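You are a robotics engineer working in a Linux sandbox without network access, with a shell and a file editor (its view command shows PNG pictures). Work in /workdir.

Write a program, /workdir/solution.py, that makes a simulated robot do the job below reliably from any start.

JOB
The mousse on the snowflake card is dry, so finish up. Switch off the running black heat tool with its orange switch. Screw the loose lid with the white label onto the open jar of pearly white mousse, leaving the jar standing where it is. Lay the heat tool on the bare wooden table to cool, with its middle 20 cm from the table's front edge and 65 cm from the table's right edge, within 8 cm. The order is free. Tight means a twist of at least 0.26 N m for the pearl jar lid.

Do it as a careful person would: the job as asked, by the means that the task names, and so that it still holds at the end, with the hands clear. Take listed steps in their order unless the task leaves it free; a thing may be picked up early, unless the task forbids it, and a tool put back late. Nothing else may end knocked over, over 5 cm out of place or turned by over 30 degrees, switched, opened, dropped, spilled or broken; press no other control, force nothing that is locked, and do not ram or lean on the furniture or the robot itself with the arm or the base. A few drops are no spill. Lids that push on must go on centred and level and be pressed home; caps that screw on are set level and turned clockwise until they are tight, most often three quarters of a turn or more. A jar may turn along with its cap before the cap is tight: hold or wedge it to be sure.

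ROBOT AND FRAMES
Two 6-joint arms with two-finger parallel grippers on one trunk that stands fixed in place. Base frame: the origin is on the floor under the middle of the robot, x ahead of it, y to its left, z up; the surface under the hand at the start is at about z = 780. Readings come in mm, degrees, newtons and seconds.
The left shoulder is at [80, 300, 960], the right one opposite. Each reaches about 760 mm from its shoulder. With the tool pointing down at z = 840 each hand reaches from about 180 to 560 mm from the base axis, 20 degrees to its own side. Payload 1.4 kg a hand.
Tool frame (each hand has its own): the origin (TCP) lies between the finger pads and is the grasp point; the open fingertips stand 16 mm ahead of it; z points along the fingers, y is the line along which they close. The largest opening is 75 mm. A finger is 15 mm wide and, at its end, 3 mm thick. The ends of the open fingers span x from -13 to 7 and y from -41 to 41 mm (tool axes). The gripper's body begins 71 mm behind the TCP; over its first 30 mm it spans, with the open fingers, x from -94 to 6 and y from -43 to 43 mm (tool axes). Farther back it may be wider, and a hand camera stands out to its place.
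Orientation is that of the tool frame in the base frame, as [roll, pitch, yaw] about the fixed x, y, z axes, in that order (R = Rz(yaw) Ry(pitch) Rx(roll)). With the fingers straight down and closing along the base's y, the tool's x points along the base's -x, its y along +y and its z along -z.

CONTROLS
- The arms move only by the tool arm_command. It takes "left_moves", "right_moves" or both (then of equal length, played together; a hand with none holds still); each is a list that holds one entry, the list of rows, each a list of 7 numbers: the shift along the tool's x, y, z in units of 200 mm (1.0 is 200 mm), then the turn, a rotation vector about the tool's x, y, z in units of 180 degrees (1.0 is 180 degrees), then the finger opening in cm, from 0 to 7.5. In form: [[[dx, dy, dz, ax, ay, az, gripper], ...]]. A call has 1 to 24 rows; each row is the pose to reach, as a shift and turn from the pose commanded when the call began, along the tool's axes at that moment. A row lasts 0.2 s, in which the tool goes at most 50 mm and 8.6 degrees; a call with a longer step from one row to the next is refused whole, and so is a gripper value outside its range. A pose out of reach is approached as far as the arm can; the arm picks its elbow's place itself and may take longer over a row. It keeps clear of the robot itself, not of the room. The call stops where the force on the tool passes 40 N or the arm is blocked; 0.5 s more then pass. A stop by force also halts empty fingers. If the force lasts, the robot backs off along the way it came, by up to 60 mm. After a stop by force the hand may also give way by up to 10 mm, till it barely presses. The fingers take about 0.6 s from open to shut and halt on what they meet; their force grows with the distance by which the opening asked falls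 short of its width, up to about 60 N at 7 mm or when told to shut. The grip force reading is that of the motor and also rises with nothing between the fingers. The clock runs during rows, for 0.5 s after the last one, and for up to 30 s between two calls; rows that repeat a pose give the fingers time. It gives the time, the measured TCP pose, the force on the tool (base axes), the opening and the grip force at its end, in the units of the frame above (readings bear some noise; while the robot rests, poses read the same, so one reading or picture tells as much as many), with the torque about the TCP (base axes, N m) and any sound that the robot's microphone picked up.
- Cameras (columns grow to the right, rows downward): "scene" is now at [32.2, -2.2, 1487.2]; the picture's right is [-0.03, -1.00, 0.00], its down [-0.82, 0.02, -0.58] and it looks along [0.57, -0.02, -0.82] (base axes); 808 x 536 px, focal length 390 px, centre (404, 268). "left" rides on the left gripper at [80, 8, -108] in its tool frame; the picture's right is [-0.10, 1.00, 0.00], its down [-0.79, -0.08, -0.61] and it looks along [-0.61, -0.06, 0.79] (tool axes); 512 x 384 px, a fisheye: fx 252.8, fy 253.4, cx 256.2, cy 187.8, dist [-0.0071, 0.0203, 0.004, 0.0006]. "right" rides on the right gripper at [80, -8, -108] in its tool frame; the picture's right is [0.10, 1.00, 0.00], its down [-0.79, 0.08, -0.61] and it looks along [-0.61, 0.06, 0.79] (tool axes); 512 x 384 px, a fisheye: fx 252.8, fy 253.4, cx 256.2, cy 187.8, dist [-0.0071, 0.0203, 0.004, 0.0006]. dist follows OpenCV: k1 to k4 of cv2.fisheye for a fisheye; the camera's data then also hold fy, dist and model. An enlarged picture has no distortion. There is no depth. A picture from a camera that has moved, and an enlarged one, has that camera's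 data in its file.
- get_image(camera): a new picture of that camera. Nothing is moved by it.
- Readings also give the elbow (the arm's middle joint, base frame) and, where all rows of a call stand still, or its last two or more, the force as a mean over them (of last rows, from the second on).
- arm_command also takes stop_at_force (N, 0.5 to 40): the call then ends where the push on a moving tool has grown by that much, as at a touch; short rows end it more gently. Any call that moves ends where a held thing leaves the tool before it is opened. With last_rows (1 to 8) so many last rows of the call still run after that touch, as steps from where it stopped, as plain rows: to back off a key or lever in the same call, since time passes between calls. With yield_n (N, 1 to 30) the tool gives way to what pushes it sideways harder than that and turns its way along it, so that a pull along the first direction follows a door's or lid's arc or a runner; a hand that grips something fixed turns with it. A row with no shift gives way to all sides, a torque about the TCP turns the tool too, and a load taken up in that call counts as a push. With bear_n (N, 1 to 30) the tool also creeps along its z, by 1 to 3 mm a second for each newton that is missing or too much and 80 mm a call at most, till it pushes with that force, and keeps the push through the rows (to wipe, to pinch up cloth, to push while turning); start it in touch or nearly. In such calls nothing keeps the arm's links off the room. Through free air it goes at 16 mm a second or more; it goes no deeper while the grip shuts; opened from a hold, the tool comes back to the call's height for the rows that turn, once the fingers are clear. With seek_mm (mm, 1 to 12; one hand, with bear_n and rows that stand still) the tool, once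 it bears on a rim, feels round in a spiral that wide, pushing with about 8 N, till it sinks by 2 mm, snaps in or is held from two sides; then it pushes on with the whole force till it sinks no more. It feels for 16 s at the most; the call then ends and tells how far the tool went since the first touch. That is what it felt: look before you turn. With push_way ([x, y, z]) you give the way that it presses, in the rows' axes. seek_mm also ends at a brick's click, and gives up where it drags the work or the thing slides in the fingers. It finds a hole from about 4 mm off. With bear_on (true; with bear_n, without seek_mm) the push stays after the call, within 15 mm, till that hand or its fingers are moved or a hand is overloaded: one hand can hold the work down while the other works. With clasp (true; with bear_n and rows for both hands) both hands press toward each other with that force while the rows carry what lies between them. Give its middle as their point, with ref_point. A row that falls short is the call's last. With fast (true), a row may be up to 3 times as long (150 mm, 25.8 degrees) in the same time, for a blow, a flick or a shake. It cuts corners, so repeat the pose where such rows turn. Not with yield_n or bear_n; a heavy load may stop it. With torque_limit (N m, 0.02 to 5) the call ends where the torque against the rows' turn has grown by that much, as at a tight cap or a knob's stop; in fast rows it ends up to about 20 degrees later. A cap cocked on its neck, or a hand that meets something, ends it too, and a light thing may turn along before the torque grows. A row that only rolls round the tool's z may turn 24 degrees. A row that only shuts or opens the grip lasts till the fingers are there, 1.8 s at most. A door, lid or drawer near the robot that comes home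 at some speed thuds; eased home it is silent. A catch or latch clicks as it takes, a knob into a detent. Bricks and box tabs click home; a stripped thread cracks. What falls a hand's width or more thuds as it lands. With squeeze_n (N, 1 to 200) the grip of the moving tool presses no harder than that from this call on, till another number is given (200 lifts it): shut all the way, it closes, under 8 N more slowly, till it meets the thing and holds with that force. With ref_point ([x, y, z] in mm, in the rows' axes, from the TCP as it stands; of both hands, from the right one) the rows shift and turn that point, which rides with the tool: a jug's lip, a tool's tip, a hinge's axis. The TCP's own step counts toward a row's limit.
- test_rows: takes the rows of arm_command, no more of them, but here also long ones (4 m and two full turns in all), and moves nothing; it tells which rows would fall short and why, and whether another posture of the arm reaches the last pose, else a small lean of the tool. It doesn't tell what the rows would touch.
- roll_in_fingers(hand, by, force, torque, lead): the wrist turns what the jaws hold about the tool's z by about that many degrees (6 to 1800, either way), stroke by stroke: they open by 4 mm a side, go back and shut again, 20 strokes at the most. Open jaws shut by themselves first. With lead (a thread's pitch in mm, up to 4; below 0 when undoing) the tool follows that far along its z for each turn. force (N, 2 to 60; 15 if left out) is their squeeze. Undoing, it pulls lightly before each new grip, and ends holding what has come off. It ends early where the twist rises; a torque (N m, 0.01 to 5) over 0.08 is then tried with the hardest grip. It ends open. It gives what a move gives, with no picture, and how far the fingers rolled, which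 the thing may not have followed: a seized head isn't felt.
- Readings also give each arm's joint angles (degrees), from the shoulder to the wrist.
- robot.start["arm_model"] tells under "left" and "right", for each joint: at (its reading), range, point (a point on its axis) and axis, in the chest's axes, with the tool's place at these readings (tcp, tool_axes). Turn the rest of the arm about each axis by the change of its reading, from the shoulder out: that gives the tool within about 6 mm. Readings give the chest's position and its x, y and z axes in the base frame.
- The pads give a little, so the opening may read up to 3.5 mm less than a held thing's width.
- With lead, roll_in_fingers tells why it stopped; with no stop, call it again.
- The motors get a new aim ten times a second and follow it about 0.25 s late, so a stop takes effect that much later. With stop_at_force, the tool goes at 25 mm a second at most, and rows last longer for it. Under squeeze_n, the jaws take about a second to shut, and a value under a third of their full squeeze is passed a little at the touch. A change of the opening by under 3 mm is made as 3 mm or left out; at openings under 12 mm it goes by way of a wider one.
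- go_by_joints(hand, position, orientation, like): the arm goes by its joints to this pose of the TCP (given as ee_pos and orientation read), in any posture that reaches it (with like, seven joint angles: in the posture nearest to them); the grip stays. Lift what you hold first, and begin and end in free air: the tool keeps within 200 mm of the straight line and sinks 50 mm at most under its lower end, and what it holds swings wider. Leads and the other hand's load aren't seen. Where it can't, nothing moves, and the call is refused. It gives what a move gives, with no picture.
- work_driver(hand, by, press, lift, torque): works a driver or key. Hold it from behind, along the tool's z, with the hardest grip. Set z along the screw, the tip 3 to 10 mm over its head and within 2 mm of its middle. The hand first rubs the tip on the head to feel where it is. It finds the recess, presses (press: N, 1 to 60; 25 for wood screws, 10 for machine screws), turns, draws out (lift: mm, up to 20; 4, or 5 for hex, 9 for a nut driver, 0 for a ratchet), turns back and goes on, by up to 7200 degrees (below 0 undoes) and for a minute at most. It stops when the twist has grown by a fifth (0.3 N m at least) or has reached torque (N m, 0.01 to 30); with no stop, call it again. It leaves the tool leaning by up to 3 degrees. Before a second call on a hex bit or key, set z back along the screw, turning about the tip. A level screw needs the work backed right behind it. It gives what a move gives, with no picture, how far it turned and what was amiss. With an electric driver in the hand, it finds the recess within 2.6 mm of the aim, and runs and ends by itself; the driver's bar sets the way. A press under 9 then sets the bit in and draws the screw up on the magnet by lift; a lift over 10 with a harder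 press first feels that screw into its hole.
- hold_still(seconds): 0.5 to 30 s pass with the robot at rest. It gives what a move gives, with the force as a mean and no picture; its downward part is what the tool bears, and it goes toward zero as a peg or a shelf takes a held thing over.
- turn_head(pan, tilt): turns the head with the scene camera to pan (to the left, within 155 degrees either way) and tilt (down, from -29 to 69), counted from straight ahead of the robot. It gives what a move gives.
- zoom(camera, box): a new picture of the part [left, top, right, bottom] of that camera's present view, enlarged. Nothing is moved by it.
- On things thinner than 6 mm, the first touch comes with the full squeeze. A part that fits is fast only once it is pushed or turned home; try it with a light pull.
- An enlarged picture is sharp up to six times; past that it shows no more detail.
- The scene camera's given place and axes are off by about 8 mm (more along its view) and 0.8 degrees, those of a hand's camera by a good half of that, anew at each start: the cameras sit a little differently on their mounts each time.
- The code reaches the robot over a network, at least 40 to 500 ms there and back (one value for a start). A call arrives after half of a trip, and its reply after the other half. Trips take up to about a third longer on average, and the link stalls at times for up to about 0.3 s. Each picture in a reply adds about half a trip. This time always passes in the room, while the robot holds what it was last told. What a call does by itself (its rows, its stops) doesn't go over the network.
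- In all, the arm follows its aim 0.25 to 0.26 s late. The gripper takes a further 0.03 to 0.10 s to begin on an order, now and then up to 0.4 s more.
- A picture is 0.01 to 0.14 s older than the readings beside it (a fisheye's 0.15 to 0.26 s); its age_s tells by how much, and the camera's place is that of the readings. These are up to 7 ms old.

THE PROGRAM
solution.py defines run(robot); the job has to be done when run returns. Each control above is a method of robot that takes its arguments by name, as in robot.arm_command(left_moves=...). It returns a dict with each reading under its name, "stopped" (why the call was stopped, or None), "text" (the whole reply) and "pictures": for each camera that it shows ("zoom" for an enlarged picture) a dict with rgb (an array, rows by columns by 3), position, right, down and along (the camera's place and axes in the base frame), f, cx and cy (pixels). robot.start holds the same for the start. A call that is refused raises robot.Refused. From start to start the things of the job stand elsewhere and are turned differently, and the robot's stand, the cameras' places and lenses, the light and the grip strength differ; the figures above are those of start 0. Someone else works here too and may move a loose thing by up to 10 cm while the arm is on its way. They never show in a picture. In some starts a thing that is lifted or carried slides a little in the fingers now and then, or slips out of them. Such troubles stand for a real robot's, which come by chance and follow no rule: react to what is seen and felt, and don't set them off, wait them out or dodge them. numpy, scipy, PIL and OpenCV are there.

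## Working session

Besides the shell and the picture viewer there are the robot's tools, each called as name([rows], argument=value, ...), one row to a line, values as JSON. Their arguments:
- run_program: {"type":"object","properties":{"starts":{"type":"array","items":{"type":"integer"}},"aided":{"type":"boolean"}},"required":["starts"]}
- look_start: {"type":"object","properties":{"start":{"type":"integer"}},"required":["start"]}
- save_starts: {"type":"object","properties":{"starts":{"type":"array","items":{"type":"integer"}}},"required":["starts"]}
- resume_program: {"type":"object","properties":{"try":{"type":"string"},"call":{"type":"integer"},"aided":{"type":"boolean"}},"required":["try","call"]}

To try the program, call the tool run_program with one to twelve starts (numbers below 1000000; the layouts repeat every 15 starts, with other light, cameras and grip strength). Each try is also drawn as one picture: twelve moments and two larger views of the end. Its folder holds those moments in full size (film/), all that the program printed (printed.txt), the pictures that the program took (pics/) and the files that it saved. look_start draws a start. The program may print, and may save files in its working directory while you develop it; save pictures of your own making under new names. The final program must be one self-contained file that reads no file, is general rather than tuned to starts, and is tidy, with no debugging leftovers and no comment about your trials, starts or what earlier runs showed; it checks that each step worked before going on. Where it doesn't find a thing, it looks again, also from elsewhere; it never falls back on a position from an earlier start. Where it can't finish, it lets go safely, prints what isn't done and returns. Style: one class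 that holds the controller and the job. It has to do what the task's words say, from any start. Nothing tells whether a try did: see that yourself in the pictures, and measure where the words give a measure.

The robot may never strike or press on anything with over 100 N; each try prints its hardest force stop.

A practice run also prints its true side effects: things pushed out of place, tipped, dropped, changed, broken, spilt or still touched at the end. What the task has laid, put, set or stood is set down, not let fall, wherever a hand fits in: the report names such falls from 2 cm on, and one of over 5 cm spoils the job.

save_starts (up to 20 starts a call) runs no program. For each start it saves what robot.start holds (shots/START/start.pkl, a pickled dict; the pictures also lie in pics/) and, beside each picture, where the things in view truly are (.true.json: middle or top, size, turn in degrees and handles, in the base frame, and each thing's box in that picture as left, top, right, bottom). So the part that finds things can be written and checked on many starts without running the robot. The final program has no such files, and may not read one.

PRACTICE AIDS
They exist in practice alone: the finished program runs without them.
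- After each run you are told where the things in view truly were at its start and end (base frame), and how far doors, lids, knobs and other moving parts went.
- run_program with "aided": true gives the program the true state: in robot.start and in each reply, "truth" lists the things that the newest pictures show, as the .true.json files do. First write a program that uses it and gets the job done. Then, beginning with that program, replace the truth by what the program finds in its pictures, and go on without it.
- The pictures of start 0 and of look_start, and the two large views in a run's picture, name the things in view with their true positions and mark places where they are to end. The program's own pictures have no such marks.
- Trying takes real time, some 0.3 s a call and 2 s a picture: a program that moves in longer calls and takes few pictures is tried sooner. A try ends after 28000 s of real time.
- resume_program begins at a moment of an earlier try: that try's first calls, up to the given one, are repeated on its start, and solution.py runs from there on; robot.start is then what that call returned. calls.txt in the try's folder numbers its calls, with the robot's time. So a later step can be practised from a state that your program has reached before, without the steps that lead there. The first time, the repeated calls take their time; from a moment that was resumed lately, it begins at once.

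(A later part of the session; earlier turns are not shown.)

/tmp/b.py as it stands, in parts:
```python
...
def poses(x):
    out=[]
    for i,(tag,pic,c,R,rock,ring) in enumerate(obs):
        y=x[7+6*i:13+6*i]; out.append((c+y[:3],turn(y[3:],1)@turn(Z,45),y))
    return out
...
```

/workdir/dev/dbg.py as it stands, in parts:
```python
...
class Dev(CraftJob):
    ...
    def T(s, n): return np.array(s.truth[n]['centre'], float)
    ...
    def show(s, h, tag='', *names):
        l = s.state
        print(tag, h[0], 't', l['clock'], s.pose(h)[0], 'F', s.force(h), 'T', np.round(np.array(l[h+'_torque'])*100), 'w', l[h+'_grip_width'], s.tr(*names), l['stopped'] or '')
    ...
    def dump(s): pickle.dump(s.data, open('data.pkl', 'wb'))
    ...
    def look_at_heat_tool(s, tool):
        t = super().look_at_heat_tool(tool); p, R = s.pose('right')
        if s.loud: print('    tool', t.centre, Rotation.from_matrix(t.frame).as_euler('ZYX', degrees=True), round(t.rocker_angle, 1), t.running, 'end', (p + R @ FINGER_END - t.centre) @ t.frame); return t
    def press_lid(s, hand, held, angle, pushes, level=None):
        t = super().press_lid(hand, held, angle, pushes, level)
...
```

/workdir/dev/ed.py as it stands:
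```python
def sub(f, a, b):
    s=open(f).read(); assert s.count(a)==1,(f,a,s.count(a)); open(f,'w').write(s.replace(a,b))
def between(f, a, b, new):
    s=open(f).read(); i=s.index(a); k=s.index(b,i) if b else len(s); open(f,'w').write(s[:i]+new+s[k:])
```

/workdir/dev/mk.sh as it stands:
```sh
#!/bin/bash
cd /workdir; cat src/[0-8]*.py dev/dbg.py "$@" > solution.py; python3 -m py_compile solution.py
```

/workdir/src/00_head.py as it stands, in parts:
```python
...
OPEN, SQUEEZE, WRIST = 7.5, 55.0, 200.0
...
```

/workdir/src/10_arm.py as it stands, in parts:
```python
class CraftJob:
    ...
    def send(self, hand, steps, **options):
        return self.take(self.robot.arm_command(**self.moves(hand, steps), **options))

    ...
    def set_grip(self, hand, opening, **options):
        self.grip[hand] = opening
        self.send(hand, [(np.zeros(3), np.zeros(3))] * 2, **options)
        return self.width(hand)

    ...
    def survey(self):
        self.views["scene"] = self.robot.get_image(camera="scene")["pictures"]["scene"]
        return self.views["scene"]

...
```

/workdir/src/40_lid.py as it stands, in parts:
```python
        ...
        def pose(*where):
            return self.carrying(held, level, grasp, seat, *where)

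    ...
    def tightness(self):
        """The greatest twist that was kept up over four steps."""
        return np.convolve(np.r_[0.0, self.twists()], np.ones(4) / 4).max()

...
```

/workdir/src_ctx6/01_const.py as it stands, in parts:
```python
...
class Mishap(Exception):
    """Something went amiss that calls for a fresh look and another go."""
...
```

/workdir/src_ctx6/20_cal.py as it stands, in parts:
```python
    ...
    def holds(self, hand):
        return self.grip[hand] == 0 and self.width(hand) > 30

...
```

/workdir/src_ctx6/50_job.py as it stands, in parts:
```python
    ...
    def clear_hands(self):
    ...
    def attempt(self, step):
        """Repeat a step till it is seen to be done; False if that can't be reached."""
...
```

run_program(starts=[61235,81452,104674])

```text
start 61235: the program ran to its end; ended at 225 s after 187 calls; force stops 0; side effects: none; picture: runs/044_start61235/film.png
truly, at the start (base frame, mm): heat tool switch middle [517.0, -103.0, 841.0], turned to 14.0 degrees (shut 0.0, open 14.0); pearl mousse jar middle [348.0, 41.0, 795.0], turned -45.0 degrees; heat tool middle [541.0, -78.0, 813.0], turned 45.0 degrees; craft table middle [602.0, 0.0, 390.0], turned -90.0 degrees; plain teal card middle [495.0, 385.0, 780.0], its own corners [[436.0, 451.0, 780.0], [446.0, 311.0, 780.0], [554.0, 319.0, 780.0], [544.0, 459.0, 780.0]], 100% lying open; pearl jar lid middle [340.0, 160.0, 787.0], turned -90.0 degrees; craft spatula middle [300.0, 404.0, 786.0], turned -90.0 degrees; heat tool cord middle [555.0, -409.0, 788.0]; right tape strip middle [583.0, -132.0, 789.0], turned -90.0 degrees; white card middle [630.0, 390.0, 780.0], its own corners [[582.0, 464.0, 780.0], [570.0, 325.0, 780.0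], [678.0, 316.0, 780.0], [690.0, 455.0, 780.0]], 100% lying open; wire stand middle [582.0, -102.0, 813.0], turned to 0.0 degrees (shut 0.0, open 65.0); snowflake stencil middle [577.0, -57.0, 787.0], turned -84.0 degrees; heat tool plug middle [580.0, -575.0, 828.0], turned -90.0 degrees; left tape strip middle [543.0, 4.0, 789.0], turned -90.0 degrees; teal snowflake card middle [612.0, 46.0, 787.0], its own corners [[525.0, 62.0, 787.0], [618.0, -43.0, 788.0], [698.0, 29.0, 787.0], [606.0, 134.0, 787.0]], 100% lying open; brown gift tag middle [750.0, 370.0, 781.0], turned -82.0 degrees
truly, at the end (base frame, mm): heat tool switch middle [517.0, -103.0, 841.0], turned to 14.0 degrees (shut 0.0, open 14.0); pearl mousse jar middle [347.0, 41.0, 795.0], turned -55.0 degrees; heat tool middle [541.0, -78.0, 813.0], turned 45.0 degrees; craft table middle [602.0, 0.0, 390.0], turned -90.0 degrees; craft spatula middle [300.0, 404.0, 786.0], turned -90.0 degrees; plain teal card middle [495.0, 385.0, 780.0], its own corners [[436.0, 451.0, 780.0], [446.0, 311.0, 780.0], [554.0, 319.0, 780.0], [544.0, 459.0, 780.0]], 100% lying open; heat tool cord middle [555.0, -409.0, 788.0]; heat tool plug middle [580.0, -575.0, 828.0], turned -90.0 degrees; pearl jar lid middle [347.0, 41.0, 806.0], turned -17.0 degrees; white card middle [630.0, 390.0, 780.0], its own corners [[582.0, 464.0, 780.0], [570.0, 325.0, 780.0], [678.0, 316.0, 780.0], [690.0, 455.0, 780.0]], 100% lying open; cotton rag middle [545.0, 696.0, 781.0], its own corners [[427.0, 809.0, 781.0], [428.0, 593.0, 781.0], [647.0, 592.0, 781.0], [647.0, 807.0, 782.0]], 100% lying open; right tape strip middle [583.0, -132.0, 789.0], turned -90.0 degrees; wire stand middle [582.0, -102.0, 813.0], turned to 0.0 degrees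 (shut 0.0, open 65.0)
truly, parts that move: heat tool switch turns from 0 (shut) to 14 (open) degrees: 14 at the start, 14 to 14 on the way, 14 at the end; wire stand turns from 0 (shut) to 65 (open) degrees: 0 at the start, 0 to 0 on the way, 0 at the end
   grasp left [-28.4  10. ]
The result True [28. 26. 34. 29. 27. 33.] 22 0.307 run 0.11 strokes 1

start 81452: the program ran to its end; ended at 175 s after 189 calls; force stops 0; side effects: none; picture: runs/044_start81452/film.png
truly, at the start (base frame, mm): heat tool switch middle [617.0, -153.0, 841.0], turned to 14.0 degrees (shut 0.0, open 14.0); pearl mousse jar middle [420.0, -60.0, 795.0], turned 141.0 degrees; heat tool middle [641.0, -128.0, 813.0], turned 45.0 degrees; craft table middle [702.0, -50.0, 390.0], turned -90.0 degrees; craft spatula middle [400.0, 354.0, 786.0], turned -90.0 degrees; pearl jar lid middle [440.0, 110.0, 787.0], turned -90.0 degrees; plain teal card middle [595.0, 335.0, 780.0], its own corners [[536.0, 401.0, 780.0], [546.0, 261.0, 780.0], [654.0, 269.0, 780.0], [644.0, 409.0, 780.0]], 100% lying open; heat tool cord middle [655.0, -459.0, 788.0]; right tape strip middle [683.0, -182.0, 789.0], turned -90.0 degrees; wire stand middle [682.0, -152.0, 813.0], turned to 0.0 degrees (shut 0.0, open 65.0); white card middle [730.0, 340.0, 780.0], its own corners [[682.0, 414.0, 780.0], [670.0, 275.0, 780.0], [778.0, 266.0, 780.0], [790.0, 405.0, 780.0]], 100% lying open; snowflake stencil middle [677.0, -107.0, 787.0], turned -84.0 degrees; left tape strip middle [643.0, -46.0, 789.0], turned -90.0 degrees; glass craft mat middle [733.0, -59.0, 783.0], turned -90.0 degrees; far tape strip middle [763.0, -85.0, 789.0], turned -90.0 degrees; heat tool plug middle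 [680.0, -625.0, 828.0], turned -90.0 degrees
truly, at the end (base frame, mm): heat tool switch middle [617.0, -153.0, 841.0], turned to 14.0 degrees (shut 0.0, open 14.0); pearl mousse jar middle [431.0, -67.0, 795.0], turned 141.0 degrees; heat tool middle [641.0, -128.0, 813.0], turned 45.0 degrees; craft table middle [702.0, -50.0, 390.0], turned -90.0 degrees; craft spatula middle [400.0, 354.0, 786.0], turned -90.0 degrees; plain teal card middle [595.0, 335.0, 780.0], its own corners [[536.0, 401.0, 780.0], [546.0, 261.0, 780.0], [654.0, 269.0, 780.0], [644.0, 409.0, 780.0]], 100% lying open; pearl jar lid middle [431.0, -67.0, 806.0], turned -7.0 degrees; heat tool cord middle [655.0, -459.0, 788.0]
truly, parts that move: heat tool switch turns from 0 (shut) to 14 (open) degrees: 14 at the start, 14 to 14 on the way, 14 at the end; wire stand turns from 0 (shut) to 65 (open) degrees: 0 at the start, 0 to 0 on the way, 0 at the end
   grasp left [-26.6  18. ]
The result True [17. 14. 26. 28. 35. 34.] 22 0.306 run 0.1 strokes 2

start 104674: the program ran to its end; ended at 171 s after 191 calls; force stops 0; side effects: none; picture: runs/044_start104674/film.png
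truly, at the start (base frame, mm): heat tool switch middle [567.0, -103.0, 841.0], turned to 14.0 degrees (shut 0.0, open 14.0); pearl mousse jar middle [365.0, 16.0, 795.0], turned -141.0 degrees; heat tool middle [591.0, -78.0, 813.0], turned 45.0 degrees; craft table middle [652.0, 0.0, 390.0], turned -90.0 degrees; pearl jar lid middle [390.0, 160.0, 787.0], turned -90.0 degrees; craft spatula middle [350.0, 404.0, 786.0], turned -90.0 degrees; plain teal card middle [545.0, 385.0, 780.0], its own corners [[486.0, 451.0, 780.0], [496.0, 311.0, 780.0], [604.0, 319.0, 780.0], [594.0, 459.0, 780.0]], 100% lying open; heat tool cord middle [605.0, -409.0, 788.0]; right tape strip middle [633.0, -132.0, 789.0], turned -90.0 degrees; white card middle [680.0, 390.0, 780.0], its own corners [[632.0, 464.0, 780.0], [620.0, 325.0, 780.0], [728.0, 316.0, 780.0], [740.0, 455.0, 780.0]], 100% lying open; wire stand middle [632.0, -102.0, 813.0], turned to 0.0 degrees (shut 0.0, open 65.0); snowflake stencil middle [627.0, -57.0, 787.0], turned -84.0 degrees; heat tool plug middle [630.0, -575.0, 828.0], turned -90.0 degrees; left tape strip middle [593.0, 4.0, 789.0], turned -90.0 degrees; teal snowflake card middle [662.0, 46.0, 787.0], its own corners [[575.0, 62.0, 787.0], [668.0, -43.0, 788.0], [748.0, 29.0, 787.0], [656.0, 134.0, 787.0]], 100% lying open; far tape strip middle [713.0, -35.0, 789.0], turned -90.0 degrees
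truly, at the end (base frame, mm): heat tool switch middle [567.0, -103.0, 841.0], turned to 14.0 degrees (shut 0.0, open 14.0); pearl mousse jar middle [366.0, 14.0, 795.0], turned -143.0 degrees; heat tool middle [591.0, -78.0, 813.0], turned 45.0 degrees; craft table middle [652.0, 0.0, 390.0], turned -90.0 degrees; craft spatula middle [350.0, 404.0, 786.0], turned -90.0 degrees; plain teal card middle [545.0, 385.0, 780.0], its own corners [[486.0, 451.0, 780.0], [496.0, 311.0, 780.0], [604.0, 319.0, 780.0], [594.0, 459.0, 780.0]], 100% lying open; heat tool cord middle [605.0, -409.0, 788.0]; heat tool plug middle [630.0, -575.0, 828.0], turned -90.0 degrees; pearl jar lid middle [366.0, 14.0, 806.0], turned -14.0 degrees; white card middle [680.0, 390.0, 780.0], its own corners [[632.0, 464.0, 780.0], [620.0, 325.0, 780.0], [728.0, 316.0, 780.0], [740.0, 455.0, 780.0]], 100% lying open
truly, parts that move: heat tool switch turns from 0 (shut) to 14 (open) degrees: 14 at the start, 14 to 14 on the way, 14 at the end; wire stand turns from 0 (shut) to 65 (open) degrees: 0 at the start, 0 to 0 on the way, 0 at the end
   grasp left [-21.4  10. ]
The result True [ 0. 21. 28. 32. 32. 33.] 21 0.31 run 0.08 strokes 2
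```

```bash
cd /workdir && cat > dev/e22.py <<'EOF'
PLAN = {(348, 41): 'lift', (432, 69): 'look', (477, 96): 'h24', (365, 16): 'mid', (413, -17): 'look', (312, 26): 'h11', (277, 72): 'look', (420, -60): 'mid'}
class D2(Dev):
    plan = None
    def drop(s, hand):
        s.plan = None; s.show(hand, 'DROP', 'pearl jar lid', 'pearl mousse jar')
        s.grip[hand] = 7.5; s.send(hand, [(np.zeros(3), np.zeros(3))] * 3)
        s.show(hand, 'DROP done', 'pearl jar lid', 'pearl mousse jar')
        s.survey(); s.set_grip(hand, OPEN)
        raise Mishap('emulated slip')
    def move(s, hand, p, R=None, pace=25.0):
        import sys
        f = sys._getframe(1); n = [f.f_code.co_name, f.f_back.f_code.co_name]
        if s.plan == 'mid' and n[1] == 'find_seat':
            super().move(hand, (p + s.pose(hand)[0]) / 2, R, pace); s.drop(hand)
        super().move(hand, p, R, pace)
        if (s.plan, n[1]) in (('lift', 'set_lid_on'), ('look', 'find_seat'), ('h11', 'hook_lid')) and s.holds(hand) or (s.plan, n[0]) == ('h24', 'hook_lid'): s.drop(hand)
def run(robot):
    j = D2(robot); j.verbose = lambda n: 'relax' in n
    j.plan = PLAN[tuple(int(v) for v in j.T('pearl mousse jar')[:2])]; print(j.plan)
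    import contextlib, io
    out = io.StringIO()
    try:
        with contextlib.redirect_stdout(out): j.clear_hands(); print('The result', j.attempt(j.close_jar))
    finally:
        open('log.txt', 'w').write(out.getvalue()); j.dump()
        print('\n'.join(l[:200] for l in out.getvalue().splitlines() if l.startswith(('Trouble', 'While', 'Not', 'The', '   grasp', 'DROP'))), len(j.torques), round(j.tightness(), 3))
EOF
dev/mk.sh dev/e22.py
```

```text
(no output)
```

run_program(starts=[5,7,8,4,10,11,14], aided=true)

```text
start 5: the program ran to its end; ended at 247 s after 204 calls; force stops 0; side effects: none; picture: runs/045_start5/film.png
truly, at the start (base frame, mm): heat tool switch middle [517.0, -103.0, 841.0], turned to 14.0 degrees (shut 0.0, open 14.0); pearl mousse jar middle [348.0, 41.0, 795.0], turned -45.0 degrees; heat tool middle [541.0, -78.0, 813.0], turned 45.0 degrees; craft table middle [602.0, 0.0, 390.0], turned -90.0 degrees; plain teal card middle [495.0, 385.0, 780.0], its own corners [[436.0, 451.0, 780.0], [446.0, 311.0, 780.0], [554.0, 319.0, 780.0], [544.0, 459.0, 780.0]], 100% lying open; pearl jar lid middle [340.0, 160.0, 787.0], turned -90.0 degrees; craft spatula middle [300.0, 404.0, 786.0], turned -90.0 degrees; heat tool cord middle [555.0, -409.0, 788.0]; right tape strip middle [583.0, -132.0, 789.0], turned -90.0 degrees; white card middle [630.0, 390.0, 780.0], its own corners [[582.0, 464.0, 780.0], [570.0, 325.0, 780.0], [678.0, 316.0, 780.0], [690.0, 455.0, 780.0]], 100% lying open; wire stand middle [582.0, -102.0, 813.0], turned to 0.0 degrees (shut 0.0, open 65.0); snowflake stencil middle [577.0, -57.0, 787.0], turned -84.0 degrees; heat tool plug middle [580.0, -575.0, 828.0], turned -90.0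 degrees; left tape strip middle [543.0, 4.0, 789.0], turned -90.0 degrees; teal snowflake card middle [612.0, 46.0, 787.0], its own corners [[525.0, 62.0, 787.0], [618.0, -43.0, 788.0], [698.0, 29.0, 787.0], [606.0, 134.0, 787.0]], 100% lying open; brown gift tag middle [750.0, 370.0, 781.0], turned -82.0 degrees
truly, at the end (base frame, mm): heat tool switch middle [517.0, -103.0, 841.0], turned to 14.0 degrees (shut 0.0, open 14.0); pearl mousse jar middle [351.0, 37.0, 795.0], turned -55.0 degrees; heat tool middle [541.0, -78.0, 813.0], turned 45.0 degrees; craft table middle [602.0, 0.0, 390.0], turned -90.0 degrees; craft spatula middle [300.0, 404.0, 786.0], turned -90.0 degrees; plain teal card middle [495.0, 385.0, 780.0], its own corners [[436.0, 451.0, 780.0], [446.0, 311.0, 780.0], [554.0, 319.0, 780.0], [544.0, 459.0, 780.0]], 100% lying open; heat tool cord middle [555.0, -409.0, 788.0]; heat tool plug middle [580.0, -575.0, 828.0], turned -90.0 degrees; white card middle [630.0, 390.0, 780.0], its own corners [[582.0, 464.0, 780.0], [570.0, 325.0, 780.0], [678.0, 316.0, 780.0], [690.0, 455.0, 780.0]], 100% lying open; pearl jar lid middle [351.0, 37.0, 806.0], turned -21.0 degrees; cotton rag middle [545.0, 696.0, 781.0], its own corners [[427.0, 809.0, 781.0], [428.0, 593.0, 781.0], [647.0, 592.0, 781.0], [647.0, 807.0, 782.0]], 100% lying open; right tape strip middle [583.0, -132.0, 789.0], turned -90.0 degrees; wire stand middle [582.0, -102.0, 813.0], turned to 0.0 degrees (shut 0.0, open 65.0)
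truly, parts that move: heat tool switch turns from 0 (shut) to 14 (open) degrees: 14 at the start, 14 to 14 on the way, 14 at the end; wire stand turns from 0 (shut) to 65 (open) degrees: 0 at the start, 0 to 0 on the way, 0 at the end
lift
   grasp left [-27.8  10. ]
DROP l t 28.9 [340.6 160.5 843.4] F [ 1.3  1.6 -1.7] T [-4. -3. -1.] w 72.0 lid [340, 162, 832] -91.0 0 jar [348, 41, 795] -45.0 0 
DROP done l t 30.3 [340.6 160.6 843.5] F [-0.3  0.5 -2.1] T [ 1. -2.  0.] w 75.0 lid [342, 161, 787] -92.0 0 jar [348, 41, 795] -45.0 0 
Trouble: emulated slip
   grasp left [-27.5  10. ]
The result True 21 0.313

start 7: the program ran to its end; ended at 63 s after 60 calls; force stops 0; side effects: none; picture: runs/045_start7/film.png
truly, at the start (base frame, mm): heat tool switch middle [617.0, -103.0, 841.0], turned to 14.0 degrees (shut 0.0, open 14.0); pearl mousse jar middle [432.0, 69.0, 795.0], turned 82.0 degrees; heat tool middle [641.0, -78.0, 813.0], turned 45.0 degrees; craft table middle [702.0, 0.0, 390.0], turned -90.0 degrees; craft spatula middle [400.0, 404.0, 786.0], turned -90.0 degrees; pearl jar lid middle [440.0, 160.0, 787.0], turned -90.0 degrees; plain teal card middle [595.0, 385.0, 780.0], its own corners [[536.0, 451.0, 780.0], [546.0, 311.0, 780.0], [654.0, 319.0, 780.0], [644.0, 459.0, 780.0]], 100% lying open; heat tool cord middle [655.0, -409.0, 788.0]; right tape strip middle [683.0, -132.0, 789.0], turned -90.0 degrees; wire stand middle [682.0, -102.0, 813.0], turned to 0.0 degrees (shut 0.0, open 65.0); white card middle [730.0, 390.0, 780.0], its own corners [[682.0, 464.0, 780.0], [670.0, 325.0, 780.0], [778.0, 316.0, 780.0], [790.0, 455.0, 780.0]], 100% lying open; snowflake stencil middle [677.0, -57.0, 787.0], turned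 -84.0 degrees; left tape strip middle [643.0, 4.0, 789.0], turned -90.0 degrees; heat tool plug middle [680.0, -575.0, 828.0], turned -90.0 degrees; teal snowflake card middle [712.0, 46.0, 787.0], its own corners [[625.0, 62.0, 787.0], [718.0, -43.0, 788.0], [798.0, 29.0, 787.0], [706.0, 134.0, 787.0]], 100% lying open
truly, at the end (base frame, mm): 
truly, parts that move: heat tool switch turns from 0 (shut) to 14 (open) degrees: 14 at the start, 14 to 14 on the way, 14 at the end; wire stand turns from 0 (shut) to 65 (open) degrees: 0 at the start, 0 to 0 on the way, 0 at the end
look
   grasp left [41. 10.]
DROP l t 28.1 [443.   75.8 888. ] F [-5.2  3.8 -0.2] T [-2.  4. -8.] w 71.6 lid [448, 80, 877] -101.0 8 jar [432, 69, 795] 82.0 0 
DROP done l t 30.1 [443.5  76.3 888.4] F [ 0.1 -0.2  0.1] T [0. 3. 0.] w 75.0 lid [516, 124, 788] -23.0 178 jar [432, 69, 795] 82.0 0 
Trouble: emulated slip
Trouble: the lid is not to be seen
The result False 0 0.0

start 8: the program ran to its end; ended at 421 s after 519 calls; force stops 0; side effects: pearl jar was pushed out of place; picture: runs/045_start8/film.png
truly, at the start (base frame, mm): heat tool switch middle [617.0, -53.0, 841.0], turned to 14.0 degrees (shut 0.0, open 14.0); pearl mousse jar middle [477.0, 96.0, 795.0], turned -6.0 degrees; heat tool middle [641.0, -28.0, 813.0], turned 45.0 degrees; craft table middle [702.0, 50.0, 390.0], turned -90.0 degrees; pearl jar lid middle [440.0, 210.0, 787.0], turned -90.0 degrees; craft spatula middle [400.0, 454.0, 786.0], turned -90.0 degrees; plain teal card middle [595.0, 435.0, 780.0], its own corners [[536.0, 501.0, 780.0], [546.0, 361.0, 780.0], [654.0, 369.0, 780.0], [644.0, 509.0, 780.0]], 100% lying open; heat tool cord middle [655.0, -359.0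, 788.0]; left tape strip middle [643.0, 54.0, 789.0], turned -90.0 degrees; heat tool plug middle [680.0, -525.0, 828.0], turned -90.0 degrees; right tape strip middle [683.0, -82.0, 789.0], turned -90.0 degrees; white card middle [730.0, 440.0, 780.0], its own corners [[682.0, 514.0, 780.0], [670.0, 375.0, 780.0], [778.0, 366.0, 780.0], [790.0, 505.0, 780.0]], 100% lying open; wire stand middle [682.0, -52.0, 813.0], turned to 0.0 degrees (shut 0.0, open 65.0); teal snowflake card middle [712.0, 96.0, 787.0], its own corners [[625.0, 112.0, 787.0], [718.0, 7.0, 788.0], [798.0, 79.0, 787.0], [706.0, 184.0, 787.0]], 100% lying open; snowflake stencil middle [677.0, -7.0, 787.0], turned -84.0 degrees; glass craft mat middle [733.0, 41.0, 783.0], turned -90.0 degrees
truly, at the end (base frame, mm): heat tool switch middle [617.0, -53.0, 841.0], turned to 14.0 degrees (shut 0.0, open 14.0); pearl mousse jar middle [487.0, 10.0, 795.0], turned -46.0 degrees; heat tool middle [641.0, -28.0, 813.0], turned 45.0 degrees; craft table middle [702.0, 50.0, 390.0], turned -90.0 degrees; craft spatula middle [400.0, 454.0, 786.0], turned -90.0 degrees; plain teal card middle [595.0, 435.0, 780.0], its own corners [[536.0, 501.0, 780.0], [546.0, 361.0, 780.0], [654.0, 369.0, 780.0], [644.0, 509.0, 780.0]], 100% lying open; heat tool cord middle [655.0, -359.0, 788.0]; heat tool plug middle [680.0, -525.0, 828.0], turned -90.0 degrees
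truly, parts that move: heat tool switch turns from 0 (shut) to 14 (open) degrees: 14 at the start, 14 to 14 on the way, 14 at the end; wire stand turns from 0 (shut) to 65 (open) degrees: 0 at the start, 0 to 0 on the way, 0 at the end
h24
   grasp left [-42.9  10. ]
DROP l t 31.4 [469.7 109.6 848. ] F [ 5.5 -3.2  0. ] T [6. 2. 8.] w 71.6 lid [470, 103, 839] -103.0 7 jar [477, 96, 795] -6.0 0 
DROP done l t 33.4 [469.3 109.1 847.7] F [-0.1  0.3  0. ] T [ 0. -1.  1.] w 75.0 lid [470, 102, 812] -105.0 16 jar [477, 96, 795] -6.0 0 
Trouble: emulated slip
Trouble: the lid lies on the table
   grasp left [-32.1  26. ]
Trouble: no hand has room to turn the lid
The result False 0 0.0

start 4: the program ran to its end; ended at 285 s after 235 calls; force stops 0; side effects: none; picture: runs/045_start4/film.png
truly, at the start (base frame, mm): heat tool switch middle [567.0, -103.0, 841.0], turned to 14.0 degrees (shut 0.0, open 14.0); pearl mousse jar middle [365.0, 16.0, 795.0], turned -141.0 degrees; heat tool middle [591.0, -78.0, 813.0], turned 45.0 degrees; craft table middle [652.0, 0.0, 390.0], turned -90.0 degrees; pearl jar lid middle [390.0, 160.0, 787.0], turned -90.0 degrees; craft spatula middle [350.0, 404.0, 786.0], turned -90.0 degrees; plain teal card middle [545.0, 385.0, 780.0], its own corners [[486.0, 451.0, 780.0], [496.0, 311.0, 780.0], [604.0, 319.0, 780.0], [594.0, 459.0, 780.0]], 100% lying open; heat tool cord middle [605.0, -409.0, 788.0]; right tape strip middle [633.0, -132.0, 789.0], turned -90.0 degrees; wire stand middle [632.0, -102.0, 813.0], turned to 0.0 degrees (shut 0.0, open 65.0); white card middle [680.0, 390.0, 780.0], its own corners [[632.0, 464.0, 780.0], [620.0, 325.0, 780.0], [728.0, 316.0, 780.0], [740.0, 455.0, 780.0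]], 100% lying open; snowflake stencil middle [627.0, -57.0, 787.0], turned -84.0 degrees; heat tool plug middle [630.0, -575.0, 828.0], turned -90.0 degrees; left tape strip middle [593.0, 4.0, 789.0], turned -90.0 degrees; teal snowflake card middle [662.0, 46.0, 787.0], its own corners [[575.0, 62.0, 787.0], [668.0, -43.0, 788.0], [748.0, 29.0, 787.0], [656.0, 134.0, 787.0]], 100% lying open; far tape strip middle [713.0, -35.0, 789.0], turned -90.0 degrees
truly, at the end (base frame, mm): heat tool switch middle [567.0, -103.0, 841.0], turned to 14.0 degrees (shut 0.0, open 14.0); pearl mousse jar middle [359.0, 16.0, 795.0], turned -132.0 degrees; heat tool middle [591.0, -78.0, 813.0], turned 45.0 degrees; craft table middle [652.0, 0.0, 390.0], turned -90.0 degrees; craft spatula middle [350.0, 404.0, 786.0], turned -90.0 degrees; plain teal card middle [545.0, 385.0, 780.0], its own corners [[486.0, 451.0, 780.0], [496.0, 311.0, 780.0], [604.0, 319.0, 780.0], [594.0, 459.0, 780.0]], 100% lying open; heat tool cord middle [605.0, -409.0, 788.0]; heat tool plug middle [630.0, -575.0, 828.0], turned -90.0 degrees; pearl jar lid middle [359.0, 16.0, 806.0], turned -17.0 degrees; white card middle [680.0, 390.0, 780.0], its own corners [[632.0, 464.0, 780.0], [620.0, 325.0, 780.0], [728.0, 316.0, 780.0], [740.0, 455.0, 780.0]], 100% lying open
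truly, parts that move: heat tool switch turns from 0 (shut) to 14 (open) degrees: 14 at the start, 14 to 14 on the way, 14 at the end; wire stand turns from 0 (shut) to 65 (open) degrees: 0 at the start, 0 to 0 on the way, 0 at the end
mid
   grasp left [-22.9  10. ]
DROP l t 34.9 [382.4  82.9 865.7] F [-3.1  1.1 -1.4] T [4. 0. 5.] w 71.8 lid [387, 80, 856] -111.0 7 jar [365, 16, 795] -141.0 0 
DROP done l t 36.4 [383.3  82.3 865.8] F [-0.3  0.5 -0.6] T [5. 5. 5.] w 75.1 lid [389, 82, 796] -109.0 14 jar [365, 16, 795] -141.0 0 
Trouble: emulated slip
   grasp left [41.9 10. ]
Trouble: the hand's camera doesn't show the jar's mouth
The result True 23 0.298

start 10: the program ran to its end; ended at 85 s after 64 calls; force stops 0; side effects: none; picture: runs/045_start10/film.png
truly, at the start (base frame, mm): heat tool switch middle [567.0, -103.0, 841.0], turned to 14.0 degrees (shut 0.0, open 14.0); pearl mousse jar middle [413.0, -17.0, 795.0], turned -124.0 degrees; heat tool middle [591.0, -78.0, 813.0], turned 45.0 degrees; craft table middle [652.0, 0.0, 390.0], turned -90.0 degrees; pearl jar lid middle [390.0, 160.0, 787.0], turned -90.0 degrees; craft spatula middle [350.0, 404.0, 786.0], turned -90.0 degrees; plain teal card middle [545.0, 385.0, 780.0], its own corners [[486.0, 451.0, 780.0], [496.0, 311.0, 780.0], [604.0, 319.0, 780.0], [594.0, 459.0, 780.0]], 100% lying open; heat tool cord middle [605.0, -409.0, 788.0]; right tape strip middle [633.0, -132.0, 789.0], turned -90.0 degrees; white card middle [680.0, 390.0, 780.0], its own corners [[632.0, 464.0, 780.0], [620.0, 325.0, 780.0], [728.0, 316.0, 780.0], [740.0, 455.0, 780.0]], 100% lying open; wire stand middle [632.0, -102.0, 813.0], turned to 0.0 degrees (shut 0.0, open 65.0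); snowflake stencil middle [627.0, -57.0, 787.0], turned -84.0 degrees; heat tool plug middle [630.0, -575.0, 828.0], turned -90.0 degrees; left tape strip middle [593.0, 4.0, 789.0], turned -90.0 degrees; teal snowflake card middle [662.0, 46.0, 787.0], its own corners [[575.0, 62.0, 787.0], [668.0, -43.0, 788.0], [748.0, 29.0, 787.0], [656.0, 134.0, 787.0]], 100% lying open; far tape strip middle [713.0, -35.0, 789.0], turned -90.0 degrees
truly, at the end (base frame, mm): heat tool switch middle [567.0, -103.0, 841.0], turned to 14.0 degrees (shut 0.0, open 14.0); pearl mousse jar middle [413.0, -17.0, 795.0], turned -124.0 degrees; heat tool middle [591.0, -78.0, 813.0], turned 45.0 degrees; craft table middle [652.0, 0.0, 390.0], turned -90.0 degrees; craft spatula middle [350.0, 404.0, 786.0], turned -90.0 degrees; plain teal card middle [545.0, 385.0, 780.0], its own corners [[486.0, 451.0, 780.0], [496.0, 311.0, 780.0], [604.0, 319.0, 780.0], [594.0, 459.0, 780.0]], 100% lying open; heat tool cord middle [605.0, -409.0, 788.0]; pearl jar lid middle [489.0, -82.0, 792.0], turned -155.0 degrees; heat tool plug middle [630.0, -575.0, 828.0], turned -90.0 degrees; white card middle [680.0, 390.0, 780.0], its own corners [[632.0, 464.0, 780.0], [620.0, 325.0, 780.0], [728.0, 316.0, 780.0], [740.0, 455.0, 780.0]], 100% lying open
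truly, parts that move: heat tool switch turns from 0 (shut) to 14 (open) degrees: 14 at the start, 14 to 14 on the way, 14 at the end; wire stand turns from 0 (shut) to 65 (open) degrees: 0 at the start, 0 to 0 on the way, 0 at the end
look
   grasp left [-23.4  10. ]
DROP l t 38.8 [423.5 -38.  890.1] F [-5.   4.6 -1.5] T [-7. -7.  4.] w 71.9 lid [433, -27, 871] -108.0 8 jar [413, -17, 795] -124.0 0 
DROP done l t 40.2 [422.8 -39.5 890.3] F [-1.6  2.1 -0. ] T [0. 0. 3.] w 75.0 lid [489, -82, 792] -155.0 172 jar [413, -17, 795] -124.0 0 
Trouble: emulated slip
Trouble: the lid is not to be seen
The result False 0 0.0

start 11: the program ran to its end; ended at 106 s after 125 calls; force stops 0; side effects: none; picture: runs/045_start11/film.png
truly, at the start (base frame, mm): heat tool switch middle [517.0, -103.0, 841.0], turned to 14.0 degrees (shut 0.0, open 14.0); pearl mousse jar middle [312.0, 26.0, 795.0], turned -48.0 degrees; heat tool middle [541.0, -78.0, 813.0], turned 45.0 degrees; craft table middle [602.0, 0.0, 390.0], turned -90.0 degrees; plain teal card middle [495.0, 385.0, 780.0], its own corners [[436.0, 451.0, 780.0], [446.0, 311.0, 780.0], [554.0, 319.0, 780.0], [544.0, 459.0, 780.0]], 100% lying open; pearl jar lid middle [340.0, 160.0, 787.0], turned -90.0 degrees; craft spatula middle [300.0, 404.0, 786.0], turned -90.0 degrees; heat tool cord middle [555.0, -409.0, 788.0]; right tape strip middle [583.0, -132.0, 789.0], turned -90.0 degrees; white card middle [630.0, 390.0, 780.0], its own corners [[582.0, 464.0, 780.0], [570.0, 325.0, 780.0], [678.0, 316.0, 780.0], [690.0, 455.0, 780.0]], 100% lying open; wire stand middle [582.0, -102.0, 813.0], turned to 0.0 degrees (shut 0.0, open 65.0); snowflake stencil middle [577.0, -57.0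, 787.0], turned -84.0 degrees; heat tool plug middle [580.0, -575.0, 828.0], turned -90.0 degrees; left tape strip middle [543.0, 4.0, 789.0], turned -90.0 degrees; teal snowflake card middle [612.0, 46.0, 787.0], its own corners [[525.0, 62.0, 787.0], [618.0, -43.0, 788.0], [698.0, 29.0, 787.0], [606.0, 134.0, 787.0]], 100% lying open; brown gift tag middle [750.0, 370.0, 781.0], turned -82.0 degrees
truly, at the end (base frame, mm): heat tool switch middle [517.0, -103.0, 841.0], turned to 14.0 degrees (shut 0.0, open 14.0); pearl mousse jar middle [316.0, 23.0, 795.0], turned -48.0 degrees; heat tool middle [541.0, -78.0, 813.0], turned 45.0 degrees; craft table middle [602.0, 0.0, 390.0], turned -90.0 degrees; craft spatula middle [300.0, 404.0, 786.0], turned -90.0 degrees; plain teal card middle [495.0, 385.0, 780.0], its own corners [[436.0, 451.0, 780.0], [446.0, 311.0, 780.0], [554.0, 319.0, 780.0], [544.0, 459.0, 780.0]], 100% lying open; heat tool cord middle [555.0, -409.0, 788.0]; heat tool plug middle [580.0, -575.0, 828.0], turned -90.0 degrees; pearl jar lid middle [293.0, 45.0, 806.0], turned -112.0 degrees; white card middle [630.0, 390.0, 780.0], its own corners [[582.0, 464.0, 780.0], [570.0, 325.0, 780.0], [678.0, 316.0, 780.0], [690.0, 455.0, 780.0]], 100% lying open; cotton rag middle [545.0, 696.0, 781.0], its own corners [[427.0, 809.0, 781.0], [428.0, 593.0, 781.0], [647.0, 592.0, 781.0], [647.0, 807.0, 782.0]], 100% lying open; right tape strip middle [583.0, -132.0, 789.0], turned -90.0 degrees; wire stand middle [582.0, -102.0, 813.0], turned to 0.0 degrees (shut 0.0, open 65.0)
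truly, parts that move: heat tool switch turns from 0 (shut) to 14 (open) degrees: 14 at the start, 14 to 14 on the way, 14 at the end; wire stand turns from 0 (shut) to 65 (open) degrees: 0 at the start, 0 to 0 on the way, 0 at the end
h11
   grasp left [-25.8  10. ]
DROP l t 33.2 [306.7  38.3 839.3] F [ 0.4 -0.8  1.8] T [5. 3. 8.] w 71.8 lid [304, 32, 828] -109.0 7 jar [312, 26, 795] -48.0 0 
DROP done l t 34.4 [305.4  39.1 836.9] F [ 0.7 -1.5  0.9] T [0. 4. 0.] w 74.9 lid [288, 49, 805] -109.0 33 jar [312, 26, 795] -48.0 0 
Trouble: emulated slip
Trouble: the left arm has no room to push
Trouble: the lid is not to be seen
The result False 0 0.0

start 14: the program ran to its end; ended at 324 s after 265 calls; force stops 0; side effects: none; picture: runs/045_start14/film.png
truly, at the start (base frame, mm): heat tool switch middle [517.0, -103.0, 841.0], turned to 14.0 degrees (shut 0.0, open 14.0); pearl mousse jar middle [277.0, 72.0, 795.0], turned 4.0 degrees; heat tool middle [541.0, -78.0, 813.0], turned 45.0 degrees; craft table middle [602.0, 0.0, 390.0], turned -90.0 degrees; plain teal card middle [495.0, 385.0, 780.0], its own corners [[436.0, 451.0, 780.0], [446.0, 311.0, 780.0], [554.0, 319.0, 780.0], [544.0, 459.0, 780.0]], 100% lying open; pearl jar lid middle [340.0, 160.0, 787.0], turned -90.0 degrees; craft spatula middle [300.0, 404.0, 786.0], turned -90.0 degrees; heat tool cord middle [555.0, -409.0, 788.0]; right tape strip middle [583.0, -132.0, 789.0], turned -90.0 degrees; white card middle [630.0, 390.0, 780.0], its own corners [[582.0, 464.0, 780.0], [570.0, 325.0, 780.0], [678.0, 316.0, 780.0], [690.0, 455.0, 780.0]], 100% lying open; wire stand middle [582.0, -102.0, 813.0], turned to 0.0 degrees (shut 0.0, open 65.0); snowflake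 stencil middle [577.0, -57.0, 787.0], turned -84.0 degrees; heat tool plug middle [580.0, -575.0, 828.0], turned -90.0 degrees; left tape strip middle [543.0, 4.0, 789.0], turned -90.0 degrees; teal snowflake card middle [612.0, 46.0, 787.0], its own corners [[525.0, 62.0, 787.0], [618.0, -43.0, 788.0], [698.0, 29.0, 787.0], [606.0, 134.0, 787.0]], 100% lying open; brown gift tag middle [750.0, 370.0, 781.0], turned -82.0 degrees
truly, at the end (base frame, mm): 
truly, parts that move: heat tool switch turns from 0 (shut) to 14 (open) degrees: 14 at the start, 14 to 14 on the way, 14 at the end; wire stand turns from 0 (shut) to 65 (open) degrees: 0 at the start, 0 to 0 on the way, 0 at the end
look
   grasp left [-27.5  10. ]
DROP l t 29.4 [289.1  62.4 887.6] F [ 0.7  0.8 -1.2] T [-1.  6.  1.] w 72.0 lid [290, 56, 875] -111.0 8 jar [277, 72, 795] 4.0 0 
DROP done l t 30.6 [289.1  61.8 888.8] F [ 2.  -1.2 -1.1] T [ 2.  1. -3.] w 75.0 lid [334, -9, 787] 173.0 180 jar [277, 72, 795] 4.0 0 
Trouble: emulated slip
   grasp left [-47.4  10. ]
Trouble: the hand's camera doesn't show the lid
   grasp left [-47.4  10. ]
Trouble: the hand's camera doesn't show the lid
   grasp left [-47.4  10. ]
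Trouble: the hand's camera doesn't show the lid
   grasp left [-47.3  10. ]
Trouble: the hand's camera doesn't show the lid
   grasp left [-47.4  10. ]
Trouble: the hand's camera doesn't show the lid
   grasp left [-47.4  10. ]
Trouble: the hand's camera doesn't show the lid
   grasp left [-47.3  10. ]
Trouble: the hand's camera doesn't show the lid
The result False 0 0.0
```

```bash
cd /workdir && cat > dev/e23.py <<'EOF'
class D2(Dev):
    def follow(s, hand, poses):
        import sys
        if sys._getframe(1).f_code.co_name != 'carry_heat_tool': return super().follow(hand, poses)
        for k in range(0, len(poses), 2):
            try: super().follow(hand, poses[k:k + 2])
            finally: s.show(hand, 'carry', 'heat tool', 'heat tool cord'); print('      ff', s.state['right_finger_force'])
def run(robot):
    j = D2(robot); j.verbose = lambda n: False; j.loud = False
    j.clear_hands(); print('The result', j.attempt(j.lay_heat_tool))
EOF
dev/mk.sh dev/e23.py
```

```text
(no output)
```

run_program(starts=[61235,104674], aided=true)

```text
start 61235: the program crashed; ended at 21 s after 14 calls; force stops 0; side effects: none; picture: runs/046_start61235/film.png
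truly, at the start (base frame, mm): heat tool switch middle [517.0, -103.0, 841.0], turned to 14.0 degrees (shut 0.0, open 14.0); pearl mousse jar middle [348.0, 41.0, 795.0], turned -45.0 degrees; heat tool middle [541.0, -78.0, 813.0], turned 45.0 degrees; craft table middle [602.0, 0.0, 390.0], turned -90.0 degrees; plain teal card middle [495.0, 385.0, 780.0], its own corners [[436.0, 451.0, 780.0], [446.0, 311.0, 780.0], [554.0, 319.0, 780.0], [544.0, 459.0, 780.0]], 100% lying open; pearl jar lid middle [340.0, 160.0, 787.0], turned -90.0 degrees; craft spatula middle [300.0, 404.0, 786.0], turned -90.0 degrees; heat tool cord middle [555.0, -409.0, 788.0]; right tape strip middle [583.0, -132.0, 789.0], turned -90.0 degrees; white card middle [630.0, 390.0, 780.0], its own corners [[582.0, 464.0, 780.0], [570.0, 325.0, 780.0], [678.0, 316.0, 780.0], [690.0, 455.0, 780.0]], 100% lying open; wire stand middle [582.0, -102.0, 813.0], turned to 0.0 degrees (shut 0.0, open 65.0); snowflake stencil middle [577.0, -57.0, 787.0], turned -84.0 degrees; heat tool plug middle [580.0, -575.0, 828.0], turned -90.0 degrees; left tape strip middle [543.0, 4.0, 789.0], turned -90.0 degrees; teal snowflake card middle [612.0, 46.0, 787.0], its own corners [[525.0, 62.0, 787.0], [618.0, -43.0, 788.0], [698.0, 29.0, 787.0], [606.0, 134.0, 787.0]], 100% lying open; brown gift tag middle [750.0, 370.0, 781.0], turned -82.0 degrees
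truly, at the end (base frame, mm): heat tool switch middle [517.0, -103.0, 841.0], turned to 14.0 degrees (shut 0.0, open 14.0); pearl mousse jar middle [348.0, 41.0, 795.0], turned -45.0 degrees; heat tool middle [541.0, -78.0, 813.0], turned 45.0 degrees; craft table middle [602.0, 0.0, 390.0], turned -90.0 degrees; wire stand middle [582.0, -102.0, 813.0], turned to 0.0 degrees (shut 0.0, open 65.0); craft spatula middle [300.0, 404.0, 786.0], turned -90.0 degrees; right tape strip middle [583.0, -132.0, 789.0], turned -90.0 degrees; snowflake stencil middle [577.0, -57.0, 787.0], turned -84.0 degrees; left tape strip middle [543.0, 4.0, 789.0], turned -90.0 degrees; glass craft mat middle [633.0, -9.0, 783.0], turned -90.0 degrees; far tape strip middle [663.0, -35.0, 789.0], turned -90.0 degrees; teal snowflake card middle [612.0, 46.0, 787.0], its own corners [[525.0, 62.0, 787.0], [618.0, -43.0, 788.0], [698.0, 29.0, 787.0], [606.0, 134.0, 787.0]], 100% lying open; plain teal card middle [495.0, 385.0, 780.0], its own corners [[436.0, 451.0, 780.0], [446.0, 311.0, 780.0], [554.0, 319.0, 780.0], [544.0, 459.0, 780.0]], 100% lying open; pearl jar lid middle [340.0, 160.0, 787.0], turned -90.0 degrees; heat tool cord middle [555.0, -409.0, 788.0]; white card middle [630.0, 390.0, 780.0], its own corners [[582.0, 464.0, 780.0], [570.0, 325.0, 780.0], [678.0, 316.0, 780.0], [690.0, 455.0, 780.0]], 100% lying open
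truly, parts that move: heat tool switch turns from 0 (shut) to 14 (open) degrees: 14 at the start, 14 to 14 on the way, 14 at the end; wire stand turns from 0 (shut) to 65 (open) degrees: 0 at the start, 0 to 0 on the way, 0 at the end
Traceback (most recent call last):
  File "solution.py", line 1249, in run
    j.clear_hands(); print('The result', j.attempt(j.lay_heat_tool))
                                         ~~~~~~~~~^^^^^^^^^^^^^^^^^
  File "solution.py", line 1153, in attempt
    if step():
       ~~~~^^
  File "solution.py", line 804, in lay_heat_tool
    self.carry_heat_tool(tool)
    ~~~~~~~~~~~~~~~~~~~~^^^^^^
  File "solution.py", line 770, in carry_heat_tool
    tool = self.home_in(spotted, self.waist_pose, (85, 45))
  File "solution.py", line 713, in home_in
    if np.linalg.norm(tool.centre - before.centre) < away / 4:
                      ^^^^^^^^^^^
AttributeError: 'NoneType' object has no attribute 'centre'

start 104674: the program crashed; ended at 17 s after 14 calls; force stops 0; side effects: none; picture: runs/046_start104674/film.png
truly, at the start (base frame, mm): heat tool switch middle [567.0, -103.0, 841.0], turned to 14.0 degrees (shut 0.0, open 14.0); pearl mousse jar middle [365.0, 16.0, 795.0], turned -141.0 degrees; heat tool middle [591.0, -78.0, 813.0], turned 45.0 degrees; craft table middle [652.0, 0.0, 390.0], turned -90.0 degrees; pearl jar lid middle [390.0, 160.0, 787.0], turned -90.0 degrees; craft spatula middle [350.0, 404.0, 786.0], turned -90.0 degrees; plain teal card middle [545.0, 385.0, 780.0], its own corners [[486.0, 451.0, 780.0], [496.0, 311.0, 780.0], [604.0, 319.0, 780.0], [594.0, 459.0, 780.0]], 100% lying open; heat tool cord middle [605.0, -409.0, 788.0]; right tape strip middle [633.0, -132.0, 789.0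], turned -90.0 degrees; white card middle [680.0, 390.0, 780.0], its own corners [[632.0, 464.0, 780.0], [620.0, 325.0, 780.0], [728.0, 316.0, 780.0], [740.0, 455.0, 780.0]], 100% lying open; wire stand middle [632.0, -102.0, 813.0], turned to 0.0 degrees (shut 0.0, open 65.0); snowflake stencil middle [627.0, -57.0, 787.0], turned -84.0 degrees; heat tool plug middle [630.0, -575.0, 828.0], turned -90.0 degrees; left tape strip middle [593.0, 4.0, 789.0], turned -90.0 degrees; teal snowflake card middle [662.0, 46.0, 787.0], its own corners [[575.0, 62.0, 787.0], [668.0, -43.0, 788.0], [748.0, 29.0, 787.0], [656.0, 134.0, 787.0]], 100% lying open; far tape strip middle [713.0, -35.0, 789.0], turned -90.0 degrees
truly, at the end (base frame, mm): heat tool switch middle [567.0, -103.0, 841.0], turned to 14.0 degrees (shut 0.0, open 14.0); pearl mousse jar middle [365.0, 16.0, 795.0], turned -141.0 degrees; heat tool middle [591.0, -78.0, 813.0], turned 45.0 degrees; craft table middle [652.0, 0.0, 390.0], turned -90.0 degrees; wire stand middle [632.0, -102.0, 813.0], turned to 0.0 degrees (shut 0.0, open 65.0); right tape strip middle [633.0, -132.0, 789.0], turned -90.0 degrees; snowflake stencil middle [627.0, -57.0, 787.0], turned -84.0 degrees; craft spatula middle [350.0, 404.0, 786.0], turned -90.0 degrees; left tape strip middle [593.0, 4.0, 789.0], turned -90.0 degrees; glass craft mat middle [683.0, -9.0, 783.0], turned -90.0 degrees; far tape strip middle [713.0, -35.0, 789.0], turned -90.0 degrees; teal snowflake card middle [662.0, 46.0, 787.0], its own corners [[575.0, 62.0, 787.0], [668.0, -43.0, 788.0], [748.0, 29.0, 787.0], [656.0, 134.0, 787.0]], 100% lying open; pearl jar lid middle [390.0, 160.0, 787.0], turned -90.0 degrees; plain teal card middle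 [545.0, 385.0, 780.0], its own corners [[486.0, 451.0, 780.0], [496.0, 311.0, 780.0], [604.0, 319.0, 780.0], [594.0, 459.0, 780.0]], 100% lying open; heat tool cord middle [605.0, -409.0, 788.0]; sponge middle [910.0, -60.0, 796.0]
truly, parts that move: heat tool switch turns from 0 (shut) to 14 (open) degrees: 14 at the start, 14 to 14 on the way, 14 at the end; wire stand turns from 0 (shut) to 65 (open) degrees: 0 at the start, 0 to 0 on the way, 0 at the end
Traceback (most recent call last):
  File "solution.py", line 1249, in run
    j.clear_hands(); print('The result', j.attempt(j.lay_heat_tool))
                                         ~~~~~~~~~^^^^^^^^^^^^^^^^^
  File "solution.py", line 1153, in attempt
    if step():
       ~~~~^^
  File "solution.py", line 804, in lay_heat_tool
    self.carry_heat_tool(tool)
    ~~~~~~~~~~~~~~~~~~~~^^^^^^
  File "solution.py", line 770, in carry_heat_tool
    tool = self.home_in(spotted, self.waist_pose, (85, 45))
  File "solution.py", line 713, in home_in
    if np.linalg.norm(tool.centre - before.centre) < away / 4:
                      ^^^^^^^^^^^
AttributeError: 'NoneType' object has no attribute 'centre'
```

```bash
cd /workdir && python3 - <<'EOF'
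import sys; sys.path.insert(0,'dev')
from ed import *
sub('dev/dbg.py', "@ t.frame); return t", "@ t.frame)\n        return t")
EOF
dev/mk.sh dev/e23.py
```

```text
(no output)
```

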